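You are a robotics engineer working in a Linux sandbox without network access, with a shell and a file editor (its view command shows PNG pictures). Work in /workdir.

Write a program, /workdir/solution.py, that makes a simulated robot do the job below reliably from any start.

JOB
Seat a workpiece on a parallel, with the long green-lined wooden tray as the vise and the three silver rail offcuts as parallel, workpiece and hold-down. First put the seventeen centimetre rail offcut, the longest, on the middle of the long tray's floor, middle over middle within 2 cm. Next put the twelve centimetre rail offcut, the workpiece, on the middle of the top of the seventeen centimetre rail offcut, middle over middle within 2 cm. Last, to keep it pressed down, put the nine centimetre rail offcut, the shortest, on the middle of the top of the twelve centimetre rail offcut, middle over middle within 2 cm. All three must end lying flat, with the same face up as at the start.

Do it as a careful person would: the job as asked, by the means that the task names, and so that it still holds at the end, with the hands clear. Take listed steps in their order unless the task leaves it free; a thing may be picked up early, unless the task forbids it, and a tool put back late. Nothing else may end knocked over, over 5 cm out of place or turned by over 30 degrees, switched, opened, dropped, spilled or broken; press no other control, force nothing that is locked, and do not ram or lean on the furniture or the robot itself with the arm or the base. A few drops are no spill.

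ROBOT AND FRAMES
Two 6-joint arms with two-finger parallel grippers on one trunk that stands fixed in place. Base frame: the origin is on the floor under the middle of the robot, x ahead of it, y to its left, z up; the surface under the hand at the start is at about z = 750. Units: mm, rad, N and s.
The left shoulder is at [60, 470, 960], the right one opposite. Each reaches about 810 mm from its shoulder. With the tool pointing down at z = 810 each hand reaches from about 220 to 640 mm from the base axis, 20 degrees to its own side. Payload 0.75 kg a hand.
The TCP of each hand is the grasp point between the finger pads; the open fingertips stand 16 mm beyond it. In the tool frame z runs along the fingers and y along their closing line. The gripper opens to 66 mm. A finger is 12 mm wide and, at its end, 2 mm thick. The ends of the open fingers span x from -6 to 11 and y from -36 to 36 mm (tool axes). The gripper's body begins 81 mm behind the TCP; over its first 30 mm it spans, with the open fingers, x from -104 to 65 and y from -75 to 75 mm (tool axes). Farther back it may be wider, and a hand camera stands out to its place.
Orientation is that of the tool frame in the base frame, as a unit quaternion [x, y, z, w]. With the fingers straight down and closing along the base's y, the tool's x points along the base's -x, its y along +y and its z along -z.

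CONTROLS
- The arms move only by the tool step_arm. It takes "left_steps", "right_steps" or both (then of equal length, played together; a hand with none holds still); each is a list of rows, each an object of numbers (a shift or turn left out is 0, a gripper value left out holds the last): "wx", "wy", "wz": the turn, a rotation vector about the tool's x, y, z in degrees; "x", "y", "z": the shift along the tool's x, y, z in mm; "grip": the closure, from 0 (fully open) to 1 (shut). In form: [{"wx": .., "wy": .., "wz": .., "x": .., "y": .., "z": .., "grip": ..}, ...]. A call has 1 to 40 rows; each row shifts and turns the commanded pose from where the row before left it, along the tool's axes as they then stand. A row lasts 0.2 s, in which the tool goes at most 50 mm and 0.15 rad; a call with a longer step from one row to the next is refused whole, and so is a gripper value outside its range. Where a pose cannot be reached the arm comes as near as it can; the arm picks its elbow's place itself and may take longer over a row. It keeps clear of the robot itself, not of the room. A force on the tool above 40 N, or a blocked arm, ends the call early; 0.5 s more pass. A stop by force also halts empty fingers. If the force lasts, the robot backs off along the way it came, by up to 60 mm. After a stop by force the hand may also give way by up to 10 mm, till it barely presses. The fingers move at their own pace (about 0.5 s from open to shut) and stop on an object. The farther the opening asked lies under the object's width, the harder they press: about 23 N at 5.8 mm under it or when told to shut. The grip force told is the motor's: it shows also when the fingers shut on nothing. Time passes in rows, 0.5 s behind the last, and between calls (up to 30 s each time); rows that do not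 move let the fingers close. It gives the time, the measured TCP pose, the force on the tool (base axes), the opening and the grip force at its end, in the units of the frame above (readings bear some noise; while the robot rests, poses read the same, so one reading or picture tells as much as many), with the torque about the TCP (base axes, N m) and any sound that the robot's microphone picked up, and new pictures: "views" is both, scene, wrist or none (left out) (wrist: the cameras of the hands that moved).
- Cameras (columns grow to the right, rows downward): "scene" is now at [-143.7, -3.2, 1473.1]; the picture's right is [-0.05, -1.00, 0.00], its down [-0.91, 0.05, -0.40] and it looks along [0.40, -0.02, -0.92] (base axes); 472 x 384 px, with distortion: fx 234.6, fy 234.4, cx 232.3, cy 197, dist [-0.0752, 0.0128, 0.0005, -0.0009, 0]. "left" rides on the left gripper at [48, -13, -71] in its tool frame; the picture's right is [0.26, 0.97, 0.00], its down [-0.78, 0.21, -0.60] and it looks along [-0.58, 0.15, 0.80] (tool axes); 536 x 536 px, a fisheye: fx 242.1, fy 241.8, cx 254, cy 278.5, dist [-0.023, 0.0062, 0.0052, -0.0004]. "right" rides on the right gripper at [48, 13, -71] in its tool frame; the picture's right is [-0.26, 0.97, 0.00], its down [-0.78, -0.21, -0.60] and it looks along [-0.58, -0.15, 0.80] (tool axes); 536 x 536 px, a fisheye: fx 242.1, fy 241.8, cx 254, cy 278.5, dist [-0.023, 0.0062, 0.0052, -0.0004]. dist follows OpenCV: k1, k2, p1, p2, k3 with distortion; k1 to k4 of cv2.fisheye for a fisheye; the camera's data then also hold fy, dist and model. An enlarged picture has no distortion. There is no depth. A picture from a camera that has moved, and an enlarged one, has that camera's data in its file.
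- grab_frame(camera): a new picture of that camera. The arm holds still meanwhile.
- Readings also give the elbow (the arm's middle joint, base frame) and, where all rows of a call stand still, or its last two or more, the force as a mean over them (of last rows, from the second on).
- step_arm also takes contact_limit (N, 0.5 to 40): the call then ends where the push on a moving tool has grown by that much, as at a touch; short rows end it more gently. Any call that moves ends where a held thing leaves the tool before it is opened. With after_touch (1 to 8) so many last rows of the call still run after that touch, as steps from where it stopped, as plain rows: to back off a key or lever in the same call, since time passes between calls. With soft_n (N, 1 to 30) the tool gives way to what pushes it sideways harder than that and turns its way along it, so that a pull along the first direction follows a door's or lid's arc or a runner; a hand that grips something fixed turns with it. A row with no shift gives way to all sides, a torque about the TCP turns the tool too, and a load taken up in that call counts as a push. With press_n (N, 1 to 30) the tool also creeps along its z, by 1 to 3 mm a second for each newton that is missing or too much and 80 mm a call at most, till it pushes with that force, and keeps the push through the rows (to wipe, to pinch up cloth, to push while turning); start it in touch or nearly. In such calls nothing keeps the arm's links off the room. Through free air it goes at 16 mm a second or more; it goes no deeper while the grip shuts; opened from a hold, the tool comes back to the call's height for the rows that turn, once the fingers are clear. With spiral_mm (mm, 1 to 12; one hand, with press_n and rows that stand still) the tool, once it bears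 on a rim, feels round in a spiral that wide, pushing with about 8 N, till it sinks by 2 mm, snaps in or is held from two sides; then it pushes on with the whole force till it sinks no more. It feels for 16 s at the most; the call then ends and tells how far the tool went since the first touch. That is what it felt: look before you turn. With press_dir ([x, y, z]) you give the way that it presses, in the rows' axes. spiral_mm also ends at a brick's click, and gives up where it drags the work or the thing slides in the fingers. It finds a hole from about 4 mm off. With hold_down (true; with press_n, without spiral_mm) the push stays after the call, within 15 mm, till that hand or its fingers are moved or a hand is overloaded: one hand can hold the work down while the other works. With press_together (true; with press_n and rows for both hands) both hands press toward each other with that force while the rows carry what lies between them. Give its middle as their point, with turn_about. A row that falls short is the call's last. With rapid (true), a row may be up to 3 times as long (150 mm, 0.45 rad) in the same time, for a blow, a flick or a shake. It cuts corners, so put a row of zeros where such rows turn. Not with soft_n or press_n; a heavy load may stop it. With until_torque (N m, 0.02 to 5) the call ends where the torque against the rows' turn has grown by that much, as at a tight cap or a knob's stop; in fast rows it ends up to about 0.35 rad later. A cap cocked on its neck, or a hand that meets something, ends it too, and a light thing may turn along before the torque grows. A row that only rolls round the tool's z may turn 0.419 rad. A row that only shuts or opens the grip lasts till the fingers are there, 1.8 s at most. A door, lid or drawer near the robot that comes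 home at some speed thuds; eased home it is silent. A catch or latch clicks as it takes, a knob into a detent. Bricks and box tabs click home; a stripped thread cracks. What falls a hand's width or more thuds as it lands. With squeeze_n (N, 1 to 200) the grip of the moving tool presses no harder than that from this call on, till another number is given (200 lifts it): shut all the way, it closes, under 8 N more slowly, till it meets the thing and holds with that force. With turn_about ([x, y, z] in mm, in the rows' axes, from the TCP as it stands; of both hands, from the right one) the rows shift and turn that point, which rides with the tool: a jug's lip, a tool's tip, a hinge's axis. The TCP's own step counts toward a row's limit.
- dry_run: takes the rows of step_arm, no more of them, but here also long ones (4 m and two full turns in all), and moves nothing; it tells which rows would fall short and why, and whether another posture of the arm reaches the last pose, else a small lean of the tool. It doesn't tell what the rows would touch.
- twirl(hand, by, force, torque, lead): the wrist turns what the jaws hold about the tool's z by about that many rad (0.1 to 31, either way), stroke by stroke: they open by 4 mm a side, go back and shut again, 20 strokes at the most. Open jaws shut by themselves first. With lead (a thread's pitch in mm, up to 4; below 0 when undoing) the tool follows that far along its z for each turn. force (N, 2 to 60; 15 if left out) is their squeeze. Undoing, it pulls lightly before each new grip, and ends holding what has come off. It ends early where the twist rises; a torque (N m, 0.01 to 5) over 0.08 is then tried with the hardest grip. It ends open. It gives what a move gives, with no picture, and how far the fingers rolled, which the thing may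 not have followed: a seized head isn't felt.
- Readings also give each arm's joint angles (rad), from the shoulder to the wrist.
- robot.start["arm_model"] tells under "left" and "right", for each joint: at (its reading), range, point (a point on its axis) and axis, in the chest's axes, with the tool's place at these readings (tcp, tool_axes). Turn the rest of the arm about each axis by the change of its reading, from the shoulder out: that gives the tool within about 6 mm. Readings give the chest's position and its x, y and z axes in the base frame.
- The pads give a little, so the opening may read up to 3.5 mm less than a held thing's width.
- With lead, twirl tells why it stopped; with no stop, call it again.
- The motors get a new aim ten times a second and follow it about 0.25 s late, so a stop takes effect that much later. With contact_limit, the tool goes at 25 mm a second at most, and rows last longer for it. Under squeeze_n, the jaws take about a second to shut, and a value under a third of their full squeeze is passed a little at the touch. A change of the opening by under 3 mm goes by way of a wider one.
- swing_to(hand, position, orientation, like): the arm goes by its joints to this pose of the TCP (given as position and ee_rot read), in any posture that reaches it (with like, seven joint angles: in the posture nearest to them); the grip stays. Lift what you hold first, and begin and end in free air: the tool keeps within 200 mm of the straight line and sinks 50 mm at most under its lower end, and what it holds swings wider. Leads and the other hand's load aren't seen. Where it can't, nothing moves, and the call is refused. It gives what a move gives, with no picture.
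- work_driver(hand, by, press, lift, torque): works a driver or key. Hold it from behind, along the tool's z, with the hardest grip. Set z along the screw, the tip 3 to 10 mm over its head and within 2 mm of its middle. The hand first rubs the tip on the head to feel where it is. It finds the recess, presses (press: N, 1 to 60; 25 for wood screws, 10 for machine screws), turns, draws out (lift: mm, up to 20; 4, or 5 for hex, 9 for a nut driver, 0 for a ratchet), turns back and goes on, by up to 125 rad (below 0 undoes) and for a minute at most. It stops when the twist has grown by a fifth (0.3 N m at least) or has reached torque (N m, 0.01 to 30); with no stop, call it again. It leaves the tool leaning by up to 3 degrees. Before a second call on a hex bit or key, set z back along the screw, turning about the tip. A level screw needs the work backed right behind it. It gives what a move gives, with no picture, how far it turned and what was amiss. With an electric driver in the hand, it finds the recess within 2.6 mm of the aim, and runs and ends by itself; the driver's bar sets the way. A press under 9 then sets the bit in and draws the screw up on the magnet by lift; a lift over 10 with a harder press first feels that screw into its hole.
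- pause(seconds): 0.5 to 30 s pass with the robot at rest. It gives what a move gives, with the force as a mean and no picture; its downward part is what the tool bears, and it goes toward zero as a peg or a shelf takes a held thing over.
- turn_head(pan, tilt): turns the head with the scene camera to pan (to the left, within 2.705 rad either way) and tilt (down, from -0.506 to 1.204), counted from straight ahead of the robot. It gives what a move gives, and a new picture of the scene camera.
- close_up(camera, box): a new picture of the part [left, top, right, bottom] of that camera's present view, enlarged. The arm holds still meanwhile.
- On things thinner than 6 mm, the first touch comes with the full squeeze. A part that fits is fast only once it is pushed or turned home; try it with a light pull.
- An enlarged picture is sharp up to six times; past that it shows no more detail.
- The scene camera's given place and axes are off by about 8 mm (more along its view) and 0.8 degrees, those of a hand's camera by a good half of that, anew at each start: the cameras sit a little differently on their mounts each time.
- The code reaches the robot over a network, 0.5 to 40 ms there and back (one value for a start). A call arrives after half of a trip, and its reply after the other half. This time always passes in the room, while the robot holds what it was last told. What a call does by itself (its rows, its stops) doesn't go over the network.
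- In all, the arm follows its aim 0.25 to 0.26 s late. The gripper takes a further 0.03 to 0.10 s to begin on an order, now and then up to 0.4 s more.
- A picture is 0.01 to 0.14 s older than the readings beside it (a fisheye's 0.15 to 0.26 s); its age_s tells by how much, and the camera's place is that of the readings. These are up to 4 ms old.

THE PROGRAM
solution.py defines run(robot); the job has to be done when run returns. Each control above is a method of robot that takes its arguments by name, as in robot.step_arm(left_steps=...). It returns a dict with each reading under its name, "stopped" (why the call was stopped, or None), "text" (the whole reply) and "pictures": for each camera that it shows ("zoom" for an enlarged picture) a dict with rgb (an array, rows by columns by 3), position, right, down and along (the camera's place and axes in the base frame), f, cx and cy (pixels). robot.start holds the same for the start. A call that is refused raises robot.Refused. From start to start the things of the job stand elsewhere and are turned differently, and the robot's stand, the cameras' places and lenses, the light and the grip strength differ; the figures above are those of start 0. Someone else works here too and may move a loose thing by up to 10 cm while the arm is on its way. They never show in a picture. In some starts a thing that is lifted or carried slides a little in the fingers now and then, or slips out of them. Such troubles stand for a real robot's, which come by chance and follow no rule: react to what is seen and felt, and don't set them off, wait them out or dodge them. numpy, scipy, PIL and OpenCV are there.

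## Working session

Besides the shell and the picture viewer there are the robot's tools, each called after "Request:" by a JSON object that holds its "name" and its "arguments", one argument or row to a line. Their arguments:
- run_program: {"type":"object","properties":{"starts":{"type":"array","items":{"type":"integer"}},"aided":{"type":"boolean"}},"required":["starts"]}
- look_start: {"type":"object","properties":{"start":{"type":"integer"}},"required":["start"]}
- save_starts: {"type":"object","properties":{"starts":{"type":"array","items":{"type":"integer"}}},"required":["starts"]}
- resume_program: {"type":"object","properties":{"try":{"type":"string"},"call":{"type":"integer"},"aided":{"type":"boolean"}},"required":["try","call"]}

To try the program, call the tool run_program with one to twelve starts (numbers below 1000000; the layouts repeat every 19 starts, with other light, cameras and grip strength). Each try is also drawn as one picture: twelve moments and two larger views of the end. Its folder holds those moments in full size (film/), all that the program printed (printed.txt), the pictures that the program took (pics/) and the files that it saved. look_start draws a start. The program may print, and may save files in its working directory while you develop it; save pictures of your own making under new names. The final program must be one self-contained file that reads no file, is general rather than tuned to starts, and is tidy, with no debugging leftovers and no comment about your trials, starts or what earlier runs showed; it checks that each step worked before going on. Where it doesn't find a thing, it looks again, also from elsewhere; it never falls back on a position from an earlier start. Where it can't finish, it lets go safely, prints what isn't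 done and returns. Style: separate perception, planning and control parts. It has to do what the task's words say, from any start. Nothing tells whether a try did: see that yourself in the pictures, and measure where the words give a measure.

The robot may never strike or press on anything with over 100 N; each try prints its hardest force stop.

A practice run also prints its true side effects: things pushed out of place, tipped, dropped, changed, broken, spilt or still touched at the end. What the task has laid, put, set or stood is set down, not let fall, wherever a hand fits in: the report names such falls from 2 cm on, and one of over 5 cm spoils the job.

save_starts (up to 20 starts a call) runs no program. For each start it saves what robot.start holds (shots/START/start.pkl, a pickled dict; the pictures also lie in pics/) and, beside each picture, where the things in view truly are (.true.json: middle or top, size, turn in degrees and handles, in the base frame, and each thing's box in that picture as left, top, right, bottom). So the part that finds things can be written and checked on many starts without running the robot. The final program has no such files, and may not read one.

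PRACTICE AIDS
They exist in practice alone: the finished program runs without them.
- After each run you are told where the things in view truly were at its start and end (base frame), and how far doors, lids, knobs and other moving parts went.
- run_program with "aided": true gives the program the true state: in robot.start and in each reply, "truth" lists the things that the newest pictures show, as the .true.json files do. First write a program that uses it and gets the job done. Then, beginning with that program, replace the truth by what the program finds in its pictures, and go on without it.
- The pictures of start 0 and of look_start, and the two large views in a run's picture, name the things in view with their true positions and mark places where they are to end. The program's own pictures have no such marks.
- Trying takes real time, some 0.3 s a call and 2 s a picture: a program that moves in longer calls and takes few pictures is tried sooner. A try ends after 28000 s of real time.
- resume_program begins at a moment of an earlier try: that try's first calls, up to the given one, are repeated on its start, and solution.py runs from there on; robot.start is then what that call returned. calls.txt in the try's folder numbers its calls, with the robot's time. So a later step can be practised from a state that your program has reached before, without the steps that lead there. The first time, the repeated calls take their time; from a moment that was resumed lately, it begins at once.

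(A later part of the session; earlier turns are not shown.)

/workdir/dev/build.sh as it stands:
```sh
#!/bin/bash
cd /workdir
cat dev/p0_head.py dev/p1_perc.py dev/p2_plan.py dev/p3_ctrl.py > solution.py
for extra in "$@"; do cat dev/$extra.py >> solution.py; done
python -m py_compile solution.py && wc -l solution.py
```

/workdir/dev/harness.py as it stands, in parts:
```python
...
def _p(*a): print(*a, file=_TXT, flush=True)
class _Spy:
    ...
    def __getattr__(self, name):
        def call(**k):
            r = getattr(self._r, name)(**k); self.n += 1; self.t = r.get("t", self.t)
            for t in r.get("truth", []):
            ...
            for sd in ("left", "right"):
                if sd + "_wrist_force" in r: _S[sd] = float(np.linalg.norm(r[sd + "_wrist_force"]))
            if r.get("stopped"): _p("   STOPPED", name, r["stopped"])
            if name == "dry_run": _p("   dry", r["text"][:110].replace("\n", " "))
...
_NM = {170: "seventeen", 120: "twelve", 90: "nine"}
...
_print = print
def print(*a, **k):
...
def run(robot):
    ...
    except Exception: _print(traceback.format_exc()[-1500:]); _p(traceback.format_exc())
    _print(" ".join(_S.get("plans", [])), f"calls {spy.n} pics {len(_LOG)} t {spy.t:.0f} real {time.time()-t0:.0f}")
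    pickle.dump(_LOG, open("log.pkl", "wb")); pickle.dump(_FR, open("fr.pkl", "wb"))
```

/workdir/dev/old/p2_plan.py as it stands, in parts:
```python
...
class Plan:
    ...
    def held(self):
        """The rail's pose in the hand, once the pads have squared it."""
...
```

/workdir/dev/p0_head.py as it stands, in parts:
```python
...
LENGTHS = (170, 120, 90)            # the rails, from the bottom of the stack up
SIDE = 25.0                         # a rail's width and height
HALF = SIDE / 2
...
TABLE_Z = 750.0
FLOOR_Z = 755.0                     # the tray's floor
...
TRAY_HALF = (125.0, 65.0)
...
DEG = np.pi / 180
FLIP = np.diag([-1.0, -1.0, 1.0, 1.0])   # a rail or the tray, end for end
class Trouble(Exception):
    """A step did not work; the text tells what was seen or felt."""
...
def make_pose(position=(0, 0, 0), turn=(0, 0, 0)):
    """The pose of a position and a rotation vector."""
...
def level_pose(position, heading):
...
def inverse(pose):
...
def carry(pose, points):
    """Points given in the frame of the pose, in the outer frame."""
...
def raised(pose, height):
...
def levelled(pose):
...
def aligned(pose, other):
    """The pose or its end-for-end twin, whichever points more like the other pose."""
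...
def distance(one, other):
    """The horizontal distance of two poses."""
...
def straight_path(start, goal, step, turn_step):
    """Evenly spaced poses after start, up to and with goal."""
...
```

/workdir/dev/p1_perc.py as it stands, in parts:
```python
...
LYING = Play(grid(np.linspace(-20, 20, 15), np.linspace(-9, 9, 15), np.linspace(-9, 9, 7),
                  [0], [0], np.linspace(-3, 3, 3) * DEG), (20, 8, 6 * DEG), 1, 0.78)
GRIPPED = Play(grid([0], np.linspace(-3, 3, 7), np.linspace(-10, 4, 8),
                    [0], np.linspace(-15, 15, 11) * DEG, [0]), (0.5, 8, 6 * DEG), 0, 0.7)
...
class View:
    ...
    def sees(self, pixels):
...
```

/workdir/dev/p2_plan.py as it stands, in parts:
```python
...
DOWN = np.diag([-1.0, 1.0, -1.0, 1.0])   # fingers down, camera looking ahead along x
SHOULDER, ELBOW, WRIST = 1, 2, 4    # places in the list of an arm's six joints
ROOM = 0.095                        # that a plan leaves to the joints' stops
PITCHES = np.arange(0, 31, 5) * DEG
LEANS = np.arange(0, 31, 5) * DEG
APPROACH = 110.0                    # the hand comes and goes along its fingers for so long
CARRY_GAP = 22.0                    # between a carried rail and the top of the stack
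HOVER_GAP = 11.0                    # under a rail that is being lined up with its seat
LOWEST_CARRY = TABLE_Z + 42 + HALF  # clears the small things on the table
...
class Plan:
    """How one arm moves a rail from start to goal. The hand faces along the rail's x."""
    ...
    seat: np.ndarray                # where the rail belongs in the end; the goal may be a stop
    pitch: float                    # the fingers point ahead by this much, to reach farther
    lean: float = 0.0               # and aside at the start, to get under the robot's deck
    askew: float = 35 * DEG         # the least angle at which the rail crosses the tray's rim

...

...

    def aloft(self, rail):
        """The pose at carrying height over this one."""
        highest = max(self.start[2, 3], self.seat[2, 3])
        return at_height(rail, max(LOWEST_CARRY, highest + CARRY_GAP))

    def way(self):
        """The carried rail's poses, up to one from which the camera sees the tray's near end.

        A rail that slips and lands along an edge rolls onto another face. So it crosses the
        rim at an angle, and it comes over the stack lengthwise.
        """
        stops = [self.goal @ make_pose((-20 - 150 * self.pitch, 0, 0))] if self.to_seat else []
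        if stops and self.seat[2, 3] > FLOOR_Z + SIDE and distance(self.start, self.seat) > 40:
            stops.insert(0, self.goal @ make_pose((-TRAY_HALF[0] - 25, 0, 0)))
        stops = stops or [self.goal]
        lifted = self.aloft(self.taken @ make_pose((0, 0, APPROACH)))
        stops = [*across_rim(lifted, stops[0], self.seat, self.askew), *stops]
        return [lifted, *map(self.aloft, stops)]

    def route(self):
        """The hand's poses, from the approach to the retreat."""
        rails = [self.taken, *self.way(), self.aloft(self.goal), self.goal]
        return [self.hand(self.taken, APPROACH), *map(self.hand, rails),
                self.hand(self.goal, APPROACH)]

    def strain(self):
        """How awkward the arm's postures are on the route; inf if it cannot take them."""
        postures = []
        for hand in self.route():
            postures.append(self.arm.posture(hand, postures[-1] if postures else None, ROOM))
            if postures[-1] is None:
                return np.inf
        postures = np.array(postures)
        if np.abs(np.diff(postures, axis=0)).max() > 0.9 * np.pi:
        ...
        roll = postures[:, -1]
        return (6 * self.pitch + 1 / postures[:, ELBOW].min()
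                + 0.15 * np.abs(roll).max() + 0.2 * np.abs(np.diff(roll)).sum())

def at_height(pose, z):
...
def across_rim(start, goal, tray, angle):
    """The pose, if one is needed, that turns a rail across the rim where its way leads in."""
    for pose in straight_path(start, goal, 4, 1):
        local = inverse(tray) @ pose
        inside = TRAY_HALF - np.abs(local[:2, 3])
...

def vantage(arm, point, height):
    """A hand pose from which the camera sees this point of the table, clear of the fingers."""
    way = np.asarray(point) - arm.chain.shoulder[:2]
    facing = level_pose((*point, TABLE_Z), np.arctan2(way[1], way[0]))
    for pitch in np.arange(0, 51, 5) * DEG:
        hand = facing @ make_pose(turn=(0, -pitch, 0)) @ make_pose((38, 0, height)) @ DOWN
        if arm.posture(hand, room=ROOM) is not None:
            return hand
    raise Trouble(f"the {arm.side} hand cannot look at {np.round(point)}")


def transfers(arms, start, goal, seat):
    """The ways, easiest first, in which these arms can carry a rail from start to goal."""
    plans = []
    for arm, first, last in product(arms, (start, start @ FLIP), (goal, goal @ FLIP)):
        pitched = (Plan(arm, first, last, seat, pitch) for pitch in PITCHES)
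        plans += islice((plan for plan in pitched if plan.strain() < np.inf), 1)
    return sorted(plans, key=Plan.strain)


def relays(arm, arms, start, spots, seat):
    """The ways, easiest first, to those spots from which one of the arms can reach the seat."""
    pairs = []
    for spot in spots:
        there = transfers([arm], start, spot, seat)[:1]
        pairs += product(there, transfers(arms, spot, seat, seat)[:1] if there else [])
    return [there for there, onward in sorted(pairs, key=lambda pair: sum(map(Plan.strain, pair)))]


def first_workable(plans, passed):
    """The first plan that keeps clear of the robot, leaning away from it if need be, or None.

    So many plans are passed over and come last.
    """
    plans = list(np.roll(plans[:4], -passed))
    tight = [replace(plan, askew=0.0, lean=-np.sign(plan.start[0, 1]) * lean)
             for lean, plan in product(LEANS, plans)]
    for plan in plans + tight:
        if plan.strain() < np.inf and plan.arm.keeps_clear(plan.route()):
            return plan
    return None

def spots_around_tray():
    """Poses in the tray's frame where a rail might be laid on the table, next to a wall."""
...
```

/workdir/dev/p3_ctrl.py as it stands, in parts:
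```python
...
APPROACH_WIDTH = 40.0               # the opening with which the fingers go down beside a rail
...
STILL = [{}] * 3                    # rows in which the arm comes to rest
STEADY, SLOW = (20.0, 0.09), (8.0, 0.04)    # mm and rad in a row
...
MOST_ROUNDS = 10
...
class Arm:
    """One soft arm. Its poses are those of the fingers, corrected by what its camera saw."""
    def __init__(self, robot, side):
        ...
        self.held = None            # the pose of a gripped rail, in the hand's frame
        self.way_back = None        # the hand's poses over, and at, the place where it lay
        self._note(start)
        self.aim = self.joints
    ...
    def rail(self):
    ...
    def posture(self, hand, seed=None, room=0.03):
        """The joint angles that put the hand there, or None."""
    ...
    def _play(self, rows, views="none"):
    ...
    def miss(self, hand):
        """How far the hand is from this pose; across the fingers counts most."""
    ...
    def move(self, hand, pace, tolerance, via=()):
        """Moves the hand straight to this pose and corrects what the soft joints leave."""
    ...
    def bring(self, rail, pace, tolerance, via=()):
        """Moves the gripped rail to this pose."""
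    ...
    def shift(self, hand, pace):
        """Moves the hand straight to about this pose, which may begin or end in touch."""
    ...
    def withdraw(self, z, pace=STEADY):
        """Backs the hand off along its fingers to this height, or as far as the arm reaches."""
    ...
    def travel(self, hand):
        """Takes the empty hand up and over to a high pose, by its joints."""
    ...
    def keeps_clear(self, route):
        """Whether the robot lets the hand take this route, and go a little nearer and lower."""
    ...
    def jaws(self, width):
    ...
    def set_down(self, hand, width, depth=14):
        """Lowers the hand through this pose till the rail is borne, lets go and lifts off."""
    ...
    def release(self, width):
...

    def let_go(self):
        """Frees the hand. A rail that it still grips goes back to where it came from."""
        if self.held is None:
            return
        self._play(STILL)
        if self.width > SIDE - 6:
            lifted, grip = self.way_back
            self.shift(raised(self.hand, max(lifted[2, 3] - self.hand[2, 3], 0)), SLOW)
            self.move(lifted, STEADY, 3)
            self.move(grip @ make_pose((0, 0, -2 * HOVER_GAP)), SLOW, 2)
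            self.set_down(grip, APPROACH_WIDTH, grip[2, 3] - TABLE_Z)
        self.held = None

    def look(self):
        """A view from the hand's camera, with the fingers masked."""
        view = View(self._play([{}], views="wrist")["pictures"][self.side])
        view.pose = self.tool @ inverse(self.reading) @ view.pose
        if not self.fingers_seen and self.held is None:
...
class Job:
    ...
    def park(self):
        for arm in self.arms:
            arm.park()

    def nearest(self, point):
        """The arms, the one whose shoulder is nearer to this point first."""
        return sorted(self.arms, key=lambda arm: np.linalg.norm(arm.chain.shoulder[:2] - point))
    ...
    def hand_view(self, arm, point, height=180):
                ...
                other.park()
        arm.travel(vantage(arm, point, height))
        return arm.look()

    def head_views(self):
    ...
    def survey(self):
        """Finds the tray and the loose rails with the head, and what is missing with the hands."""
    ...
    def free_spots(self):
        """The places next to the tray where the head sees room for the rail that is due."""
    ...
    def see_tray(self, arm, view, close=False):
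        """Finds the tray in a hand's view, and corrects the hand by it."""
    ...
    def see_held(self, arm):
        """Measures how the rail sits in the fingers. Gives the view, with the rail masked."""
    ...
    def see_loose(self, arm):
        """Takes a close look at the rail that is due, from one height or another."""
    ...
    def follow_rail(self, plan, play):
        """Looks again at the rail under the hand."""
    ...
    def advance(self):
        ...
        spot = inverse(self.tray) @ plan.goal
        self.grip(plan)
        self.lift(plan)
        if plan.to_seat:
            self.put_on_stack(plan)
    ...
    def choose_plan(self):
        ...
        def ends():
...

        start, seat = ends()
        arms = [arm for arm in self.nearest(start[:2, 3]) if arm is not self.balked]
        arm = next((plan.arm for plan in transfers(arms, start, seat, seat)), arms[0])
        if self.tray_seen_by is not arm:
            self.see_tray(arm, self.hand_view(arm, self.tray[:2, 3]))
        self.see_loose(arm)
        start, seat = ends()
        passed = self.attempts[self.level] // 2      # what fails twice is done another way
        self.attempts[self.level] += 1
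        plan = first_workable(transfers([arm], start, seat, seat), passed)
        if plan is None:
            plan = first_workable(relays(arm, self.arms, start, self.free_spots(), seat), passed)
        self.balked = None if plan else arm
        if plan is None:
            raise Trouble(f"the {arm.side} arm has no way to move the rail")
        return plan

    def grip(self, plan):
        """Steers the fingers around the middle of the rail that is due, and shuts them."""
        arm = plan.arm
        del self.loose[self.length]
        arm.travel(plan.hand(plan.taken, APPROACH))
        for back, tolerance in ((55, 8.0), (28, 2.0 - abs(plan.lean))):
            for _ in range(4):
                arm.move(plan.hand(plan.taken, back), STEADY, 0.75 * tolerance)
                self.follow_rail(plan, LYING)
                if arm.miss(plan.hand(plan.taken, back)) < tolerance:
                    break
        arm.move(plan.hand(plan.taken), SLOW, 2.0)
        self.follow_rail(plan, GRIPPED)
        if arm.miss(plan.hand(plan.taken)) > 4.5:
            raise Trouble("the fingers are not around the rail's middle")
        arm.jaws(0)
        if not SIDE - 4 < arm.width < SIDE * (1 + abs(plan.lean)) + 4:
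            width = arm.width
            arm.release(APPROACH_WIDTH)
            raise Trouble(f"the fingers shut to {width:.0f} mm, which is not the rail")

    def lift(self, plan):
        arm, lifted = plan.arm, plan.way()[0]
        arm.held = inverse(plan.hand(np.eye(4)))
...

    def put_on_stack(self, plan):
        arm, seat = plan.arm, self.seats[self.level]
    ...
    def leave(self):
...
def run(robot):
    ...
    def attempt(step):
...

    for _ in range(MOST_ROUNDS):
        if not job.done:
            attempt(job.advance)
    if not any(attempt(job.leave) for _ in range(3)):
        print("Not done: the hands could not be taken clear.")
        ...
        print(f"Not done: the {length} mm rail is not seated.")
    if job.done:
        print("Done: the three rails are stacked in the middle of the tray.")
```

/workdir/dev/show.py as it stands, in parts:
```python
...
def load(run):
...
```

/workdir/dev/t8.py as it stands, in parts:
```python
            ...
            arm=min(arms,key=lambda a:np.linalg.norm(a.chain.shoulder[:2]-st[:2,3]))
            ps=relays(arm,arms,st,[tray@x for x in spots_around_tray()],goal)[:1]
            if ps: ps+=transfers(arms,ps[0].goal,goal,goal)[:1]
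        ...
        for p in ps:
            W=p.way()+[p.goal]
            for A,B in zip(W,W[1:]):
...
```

View /workdir/runs/016_start15/film.png

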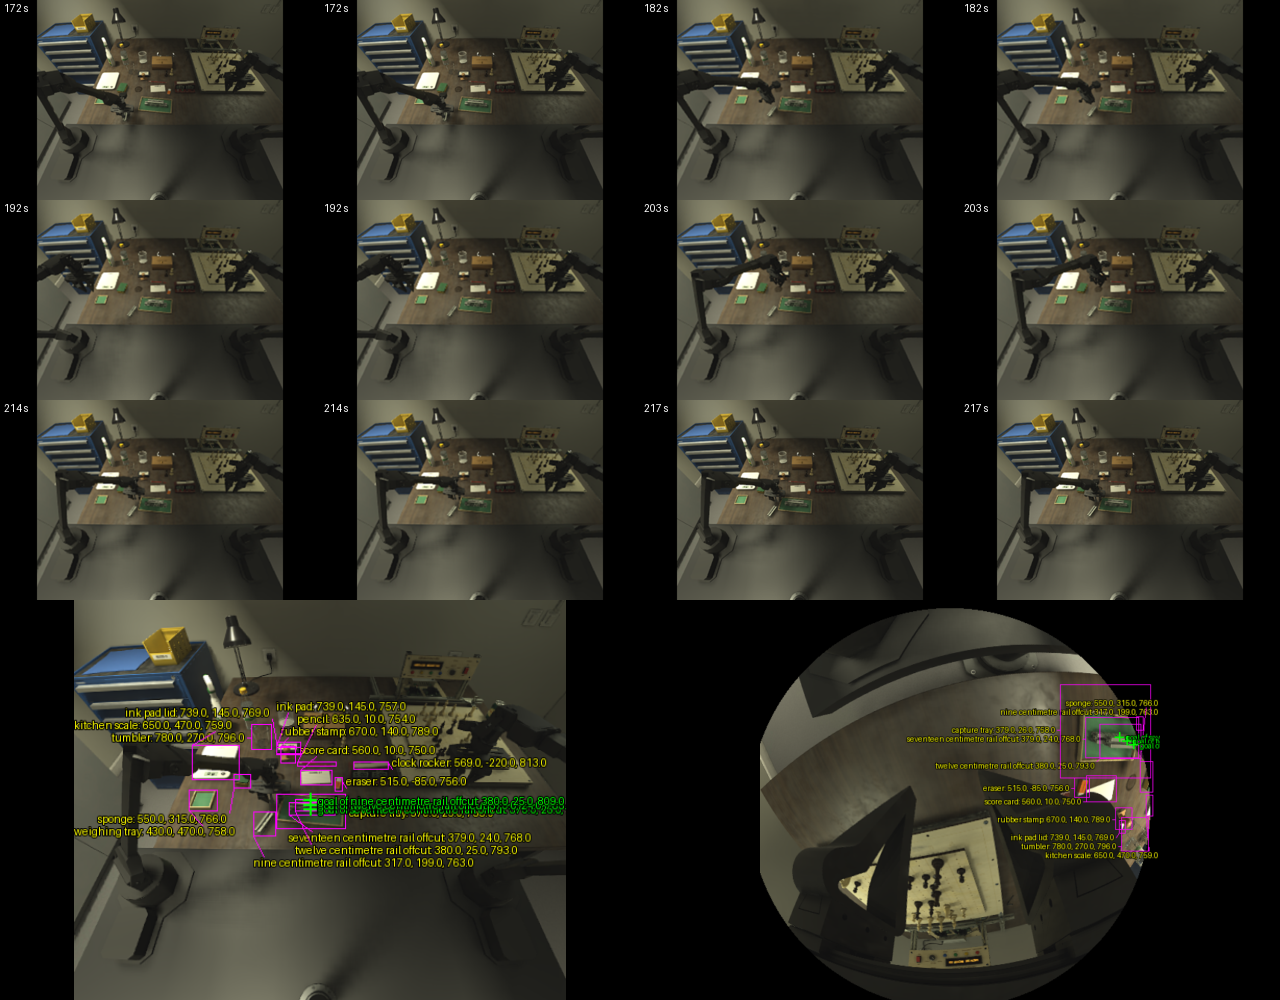

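```bash
cd /workdir/dev && mkdir -p old/v4 && cp p[0-3]_*.py old/v4/ && python - <<'EOF'
s=open('p2_plan.py').read()
def sub(old,new):
    global s
    assert s.count(old)==1,(s.count(old),old)
    s=s.replace(old,new)
def between(a,b,new):
    global s
    i=s.index(a);j=s.index(b,i);s=s[:i]+new+s[j:]
sub('''PITCHES = np.arange(0, 31, 5) * DEG
''','''PITCHES = np.array([0, 5, 10, 15, 20, 25, 30, -5, -10]) * DEG
''')
sub('''ROOM = 0.095                        # that a plan leaves to the joints' stops
''','''ROOM, LEAST_ROOM = 0.095, 0.06      # that a plan leaves to the joints' stops
''')
sub('''    pitch: float                    # the fingers point ahead by this much, to reach farther
''','''    room: float                     # that the joints keep to their stops
    pitch: float                    # the fingers point ahead by this much, to reach farther
''')
between('    def aloft(self, rail):','    def route(self):','''    def aloft(self, rail):
        """The pose over this one at which the rail is carried: low, but clear of the stack."""
        level = round((self.seat[2, 3] - FLOOR_Z - HALF) / SIDE)
        axis = np.outer(np.linspace(-0.5, 0.5, 21), (LENGTHS[level], 0, 0))
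        local = np.abs(carry(inverse(self.seat) @ rail, axis))
        heights = [LOWEST_CARRY, self.start[2, 3] + CARRY_GAP]
        for below, length in enumerate(LENGTHS[:level]):
            gap = np.hypot(np.maximum(local[:, 0] - length / 2, 0), local[:, 1] / 2).min()
            over = self.seat[2, 3] - (level - below - 1) * SIDE + CARRY_GAP
            heights.append(over - max(gap - SIDE, 0))
        return at_height(rail, max(heights))

    def stops(self):
        """The corners of the rail's way, up to one from which the camera sees the tray's end.

        A rail that slips and lands along an edge rolls onto another face. So it crosses the
        rim at an angle, and it comes over the stack lengthwise.
        """
        stops = [self.goal @ make_pose((-20 - 150 * self.pitch, 0, 0))] if self.to_seat else []
        if stops and self.seat[2, 3] > FLOOR_Z + SIDE and distance(self.start, self.seat) > 40:
            stops.insert(0, self.goal @ make_pose((-TRAY_HALF[0] - 25, 0, 0)))
        stops = stops or [self.goal]
        lifted = levelled(self.taken @ make_pose((0, 0, APPROACH)))
        stops = [lifted, *across_rim(lifted, stops[0], self.seat, self.askew), *stops]
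        return [self.aloft(stop) for stop in stops]

    def way(self):
        """The carried rail's poses, close together, through all the stops."""
        stops = self.stops()
        legs = (straight_path(start, goal, 18, 0.08) for start, goal in zip(stops, stops[1:]))
        return [stops[0], *(self.aloft(rail) for leg in legs for rail in leg)]

''')
sub('rails = [self.taken, *self.way(), self.aloft(self.goal), self.goal]','rails = [self.taken, *self.stops(), self.aloft(self.goal), self.goal]')
sub('postures[-1] if postures else None, ROOM))','postures[-1] if postures else None, self.room))')
sub('return (6 * self.pitch + 1 / postures','return (max(6 * self.pitch, -12 * self.pitch) + 1 / postures')
sub('''    for pose in straight_path(start, goal, 4, 1):
        local''','''    for pose in straight_path(start, at_height(goal, start[2, 3]), 4, 1):
        local''')
between('def vantage(','def spots_around_tray','''def vantage(arm, point, height):
    """A hand pose from which the camera sees this point, clear of the fingers, or None."""
    way = np.asarray(point) - arm.chain.shoulder[:2]
    facing = level_pose((*point, TABLE_Z), np.arctan2(way[1], way[0]))
    for pitch in np.arange(0, 51, 5) * DEG:
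        hand = facing @ make_pose(turn=(0, -pitch, 0)) @ make_pose((38, 0, height)) @ DOWN
        if arm.posture(hand, room=ROOM) is not None:
            return hand
    return None


def transfers(arms, start, goal, seat, room=ROOM):
    """The ways, easiest first, in which these arms can carry a rail from start to goal."""
    plans = []
    for arm, first, last in product(arms, (start, start @ FLIP), (goal, goal @ FLIP)):
        pitched = (Plan(arm, first, last, seat, room, pitch) for pitch in PITCHES)
        plans += islice((plan for plan in pitched if plan.strain() < np.inf), 1)
    return sorted(plans, key=Plan.strain)


def relays(arm, arms, start, spots, seat, room):
    """The ways, easiest first, to those spots from which one of the arms can reach the seat."""
    pairs = []
    for spot in spots:
        there = transfers([arm], start, spot, seat, room)[:1]
        pairs += product(there, transfers(arms, spot, seat, seat, room)[:1] if there else [])
    return [there for there, onward in sorted(pairs, key=lambda pair: sum(map(Plan.strain, pair)))]


def first_workable(plans, passed=0):
    """The first plan that keeps clear of the robot, leaning away from it if need be, or None.

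    So many plans are passed over and come last.
    """
    plans = list(np.roll(plans[:4], -passed))
    tight = [replace(plan, askew=0.0, lean=-plan.start[0, 1] * angle,
                     pitch=max(plan.pitch - plan.start[0, 0] * angle, PITCHES.min()))
             for angle, plan in product(LEANS, plans)]
    for plan in plans + tight:
        if plan.strain() < np.inf and plan.arm.keeps_clear(plan.route()):
            return plan
    return None


''')
open('p2_plan.py','w').write(s)

s=open('p3_ctrl.py').read()
sub('''        self.way_back = None        # the hand's poses over, and at, the place where it lay
''','''        self.way = []               # that rail's poses, from the place where it lay on
        self.falls = 0              # how often a rail has left the fingers
''')
between('    def let_go(self):','    def look(self):','''    def let_go(self):
        """Frees the hand. A rail that it still grips goes back the way that it came."""
        if self.held is None:
            return
        self._play(STILL)
        if self.width > SIDE - 6:
            rest, *way = self.way
            back = way[np.argmin([distance(self.rail, pose) for pose in way])::-1]
            self.shift(raised(self.hand, max(back[0][2, 3] - self.rail[2, 3], 0)), SLOW)
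            self.bring(back[-1], STEADY, 3, back[:-1])
            self.bring(rest @ make_pose((0, 0, 2 * HOVER_GAP)), SLOW, 2)
            self.set_down(rest @ inverse(self.held), APPROACH_WIDTH, rest[2, 3] - TABLE_Z)
        else:
            self.falls += 1
        self.held = None

''')
sub('''        arm.travel(vantage(arm, point, height))
        return arm.look()
''','''        hand = vantage(arm, point, height)
        if hand is None:
            raise Trouble(f"the {arm.side} hand cannot look at {np.round(point)}")
        arm.travel(hand)
        return arm.look()
''')
sub('''        for arm in self.arms:
            arm.let_go()
        if self.tray is None:
            self.survey()
''','''        if any(arm.held is not None for arm in self.arms):
            self.leave()
        if self.tray is None:
            self.survey()
''')
sub('''        self.grip(plan)
        self.lift(plan)
''','''        plan = self.approach(plan)
        self.grip(plan)
        self.lift(plan)
''')
between('        start, seat = ends()\n        arms = [arm','    def put_on_stack','''        start, seat = ends()
        arms = [arm for arm in self.nearest(start[:2, 3])
                if arm is not self.balked and vantage(arm, start[:2, 3], 180) is not None]
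        arms = arms or self.nearest(start[:2, 3])
        arm = next((plan.arm for plan in transfers(arms, start, seat, seat)), arms[0])
        if self.tray_seen_by is not arm:
            self.see_tray(arm, self.hand_view(arm, self.tray[:2, 3]))
        self.see_loose(arm)
        start, seat = ends()
        passed = self.attempts[self.level] // 2      # what fails twice is done another way
        self.attempts[self.level] += 1
        for room in (ROOM, LEAST_ROOM):
            plan = first_workable(transfers([arm], start, seat, seat, room), passed)
            if plan is None:
                plans = relays(arm, self.arms, start, self.free_spots(), seat, room)
                plan = first_workable(plans, passed)
            if plan is not None:
                self.balked = None
                return plan
        self.balked = arm
        raise Trouble(f"the {arm.side} arm has no way to move the rail")

    def steer(self, plan, back, tolerance):
        """Brings the hand, by its camera, in line with its grip on the rail and so far back."""
        for _ in range(4):
            plan.arm.move(plan.hand(plan.taken, back), STEADY, 0.75 * tolerance)
            self.follow_rail(plan, LYING)
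            if plan.arm.miss(plan.hand(plan.taken, back)) < tolerance:
                return

    def approach(self, plan):
        """Takes the hand over the rail that is due. Gives the plan, suited to what it sees."""
        del self.loose[self.length]
        plan.arm.travel(plan.hand(plan.taken, APPROACH))
        self.steer(plan, 55, 8.0)
        return first_workable([plan]) or plan

    def grip(self, plan):
        """Steers the fingers around the middle of the rail that is due, and shuts them."""
        arm = plan.arm
        self.steer(plan, 28, 2.0 - abs(plan.lean))
        arm.move(plan.hand(plan.taken), SLOW, 2.0)
        self.follow_rail(plan, GRIPPED)
        if arm.miss(plan.hand(plan.taken)) > 4.5:
            raise Trouble("the fingers are not around the rail's middle")
        arm.jaws(0)
        if not SIDE - 4 < arm.width < SIDE * (1 + abs(plan.lean)) + 4:
            width = arm.width
            arm.release(APPROACH_WIDTH)
            raise Trouble(f"the fingers shut to {width:.0f} mm, which is not the rail")

    def lift(self, plan):
        """Lifts the gripped rail a little, and checks that it sits well in the fingers."""
        arm = plan.arm
        arm.held = inverse(plan.hand(np.eye(4)))
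        arm.held[[0, 2], 3] = carry(inverse(arm.hand), plan.start[:3, 3])[[0, 2]]
        arm.way, depth = [plan.taken, *plan.way()], arm.held[2, 3]
        self.stack_in_doubt = True
        arm.withdraw(arm.hand[2, 3] + 20, SLOW)
        arm.bring(arm.way[1], STEADY, 5)
        if arm.width > SIDE + 2:
            raise Trouble("the rail is not square to the fingers")
        self.see_held(arm)
        if arm.held[2, 3] > depth + 10:
            raise Trouble("the rail has slid to the fingertips")

    def carry_over(self, plan, place):
        """Carries the rail over this place in the tray's frame, wherever the tray now stands."""
        arm = plan.arm
        arm.bring(arm.way[-1], STEADY, 6, arm.way[2:-1])
        self.see_tray(arm, self.see_held(arm))
        goal = aligned(self.tray @ place, plan.goal)
        arm.bring(at_height(goal, plan.aloft(plan.goal)[2, 3]), STEADY, 4)

''')
between('    for _ in range(MOST_ROUNDS):','    if not any(attempt(job.leave)','''    for _ in range(MOST_ROUNDS):
        if not job.done and not attempt(job.advance):
            attempt(job.leave)
''')
sub('''    if job.done:
        print("Done: the three rails are stacked in the middle of the tray.")
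''','''    if job.done:
        print("The three rails are stacked in the middle of the tray.")
    if any(arm.falls for arm in job.arms):
        print("Not confirmed: that a rail which fell has the same face up; its faces look alike.")
''')
open('p3_ctrl.py','w').write(s)

s=open('harness.py').read()
sub('''_p("   STOPPED", name, r["stopped"])''','''_p("   STOPPED", name, r["stopped"][:70], r["left_position"], r["right_position"])''')
sub('''    _print(" ".join(_S.get("plans", [])),''','''    _print(" ".join(_S.get("plans", [])), *(f"TILT {n} {t['tilt']}" for n, t in _T.items() if n in _NM.values() and t.get("tilt", 0) > 3),''')
open('harness.py','w').write(s)
EOF
./build.sh harness; cd ..; sed -i 's/ps=relays(arm,arms,st,\[tray@x for x in spots_around_tray()\],goal)/ps=relays(arm,arms,st,[tray@x for x in spots_around_tray()],goal,ROOM)/; s/W=p.way()+\[p.goal\]/W=p.stops()+[p.goal]/' dev/t8.py; python dev/t8.py
```

```text
1466 solution.py
0 r p5 90>93 0.3s | r p0 0>93 0.2s | l p15 180>-87 0.3s
1 r p0 90>90 0.2s | r p0 0>90 0.2s | l p5 0>-90 0.2s
2 r p20 90>88 0.2s | r p20 180>88 0.2s | l p0 0>-92 + r p20 88>88 4.7s
3 r p0 90>84 0.2s | r p0 0>84 0.2s | l p0 0>-96 + r p0 84>84 5.9s
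4 r p0 90>90 0.2s | r p5 180>90 0.2s | l p15 180>-90 0.2s
5 r p0 90>94 0.2s | r p5 180>94 0.2s | l p10 180>-86 0.2s
6 r p0 90>95 0.2s | r p0 0>95 0.2s | l p0 0>-85 + r p0 95>95 5.3s
7 l p10 -90>-92 0.2s | r p10 0>88 0.2s | l p10 0>-92 0.2s
8 r p0 90>96 0.2s | r p0 0>96 0.1s | l p15 180>-84 0.2s
9 r p5 90>89 0.3s | r p5 0>89 0.2s | l p25 180>-91 0.2s
10 l p5 -90>-93 0.2s | r p0 0>87 + l p5 -93>-93 4.9s | l p5 180>-93 0.2s
11 r p5 90>107 0.2s | r p0 0>107 0.2s | l p10 180>-73 0.2s
12 r p5 90>95 0.2s | r p5 180>95 0.2s | l p25 0>-85 0.2s
13 l p15 -90>-86 0.2s | r p20 180>94 0.2s | l p10 180>-86 0.2s
14 l p15 -90>-94 0.2s | r p15 180>86 0.2s | l p0 0>-94 0.2s
15 l p0 -90>-97 0.2s | r p10 0>83 0.2s | l p0 0>-97 0.2s
16 r p0 90>90 0.2s | r p5 180>90 0.2s | l p10 0>-90 0.2s
17 r p5 90>90 0.2s | r p5 0>90 0.2s | l p5 0>-90 0.2s
18 l p25 -90>-90 0.2s | r p0 0>90 + l p25 -90>-90 3.6s | l p30 180>-90 0.2s
```

View /workdir/dev/a.png

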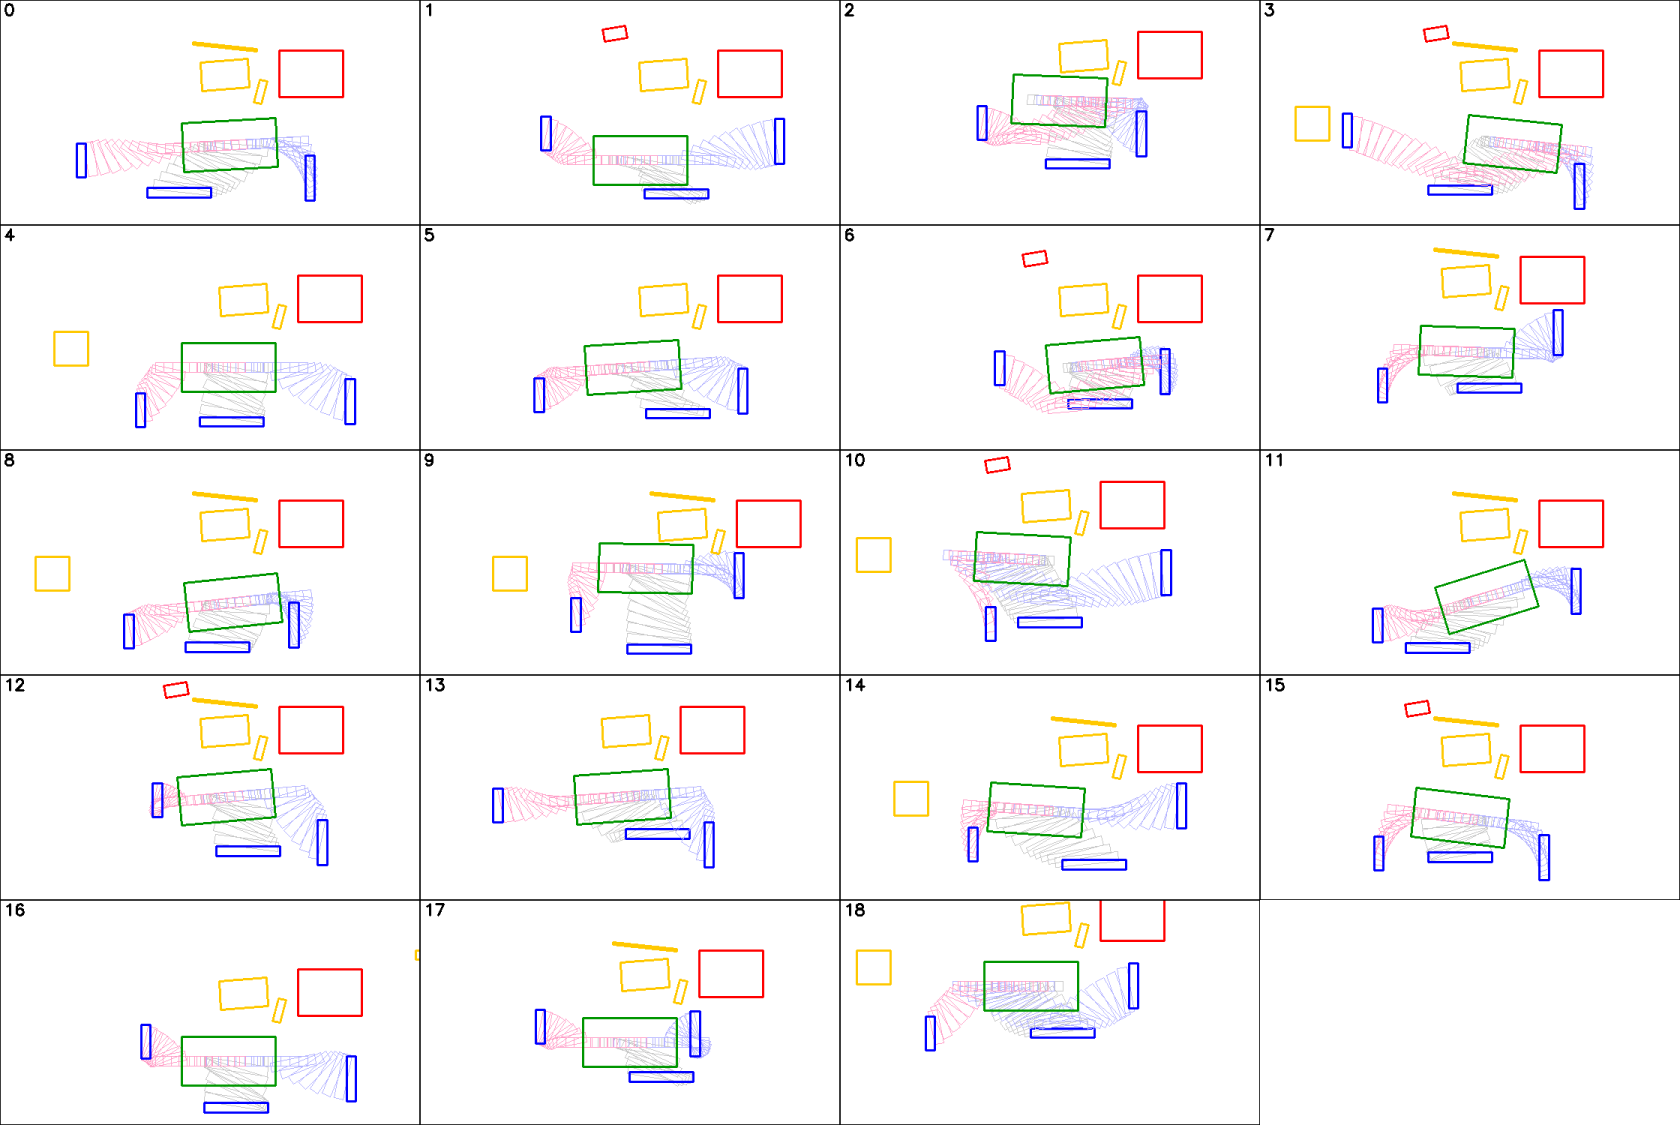

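```bash
cd /workdir && sed -i 's/heights.append(over - max(gap - SIDE, 0))/heights.append(over - max(gap - HALF, 0))/' dev/p2_plan.py && cat > dev/t20.py <<'EOF'
import sys,time,pickle,json,glob
exec(''.join(open(f'dev/{n}.py').read() for n in('p0_head','p1_perc','p2_plan','p3_ctrl')))
from multiprocessing import Pool
from collections import Counter
cv2.setNumThreads(1)
np.set_printoptions(precision=0,suppress=True,linewidth=200)
class R: pass
def one(s):
    rng=np.random.default_rng(s);T={};out=[]
    for f in glob.glob(f'/workdir/shots/{s}/pics/*.true.json'):
        for t in json.load(open(f))['things']: T[t['name']]=t
    K={k.split()[0]:v for k,v in T.items()}
    r=R();r.start=pickle.load(open(f'shots/{s}/start.pkl','rb'))
    arms=[Arm(r,'left'),Arm(r,'right')];edge=T['chess clock']['centre'][0]-330
    for k in range(10):
        for a in arms:
            a.tilt=make_pose(turn=(*rng.normal(0,2.8*DEG,2),0));a.rise=rng.normal(0,5);a.mount=make_pose(rng.normal(0,4,3))
        tray=level_pose((*(K['capture']['centre'][:2]+rng.normal(0,6,2)),755),(K['capture']['yaw']+90+rng.normal(0,3))*DEG)
        for lv,n in enumerate(('seventeen','twelve','nine')):
            while True:
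                d=rng.uniform(-100,100,2) if k>2 else rng.normal(0,6,2);p=K[n]['centre'][:2]+d
                st=level_pose((*p,762.5),(K[n]['yaw']+90+rng.normal(0,3))*DEG)
                ends=np.abs(carry(inverse(tray)@st,np.outer(np.linspace(-.5,.5,9),(LENGTHS[lv],0,0))))
                if k<=2 or (np.hypot(*d)<100 and p[0]>edge+10 and not ((ends[:,0]<140)&(ends[:,1]<80)).any()): break
            goal=raised(tray,12.5+25*lv)
            near=[a for a in sorted(arms,key=lambda a:np.linalg.norm(a.chain.shoulder[:2]-p)) if vantage(a,p,180) is not None]
            if not near: out.append('nolook');print(s,n,p,'nolook');continue
            arm=next((q.arm for q in transfers(near,st,goal,goal)),near[0]);res='none'
            for room in(ROOM,LEAST_ROOM):
                ps=transfers([arm],st,goal,goal,room)
                if ps: res=f'direct{room}'+('neg' if ps[0].pitch<0 else '');break
                ps=relays(arm,arms,st,[tray@x for x in spots_around_tray() if (tray@x)[0,3]>edge+25 and (tray@x)[0,3]<tray[0,3]+40],goal,room)
                if ps: res=f'relay{room}'+('neg' if ps[0].pitch<0 else '');break
            if res=='none': print(s,n,p,arm.side,'moved' if k>2 else 'UNMOVED',tray[:2,3],flush=True)
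            out.append(res)
    return out
with Pool(2) as P: print(Counter(sum(P.map(one,range(19),1),[])))
EOF
time python dev/t20.py
```

```text
18 seventeen [445. -36.] right moved [536.  55.]
Counter({'direct0.095': 495, 'relay0.095': 56, 'relay0.095neg': 6, 'relay0.06': 6, 'direct0.095neg': 3, 'direct0.06': 3, 'none': 1})
real	4m7.623s
user	6m54.201s
sys	0m0.129s
```

```bash
cd /workdir && dev/build.sh harness
```

```text
1466 solution.py
```

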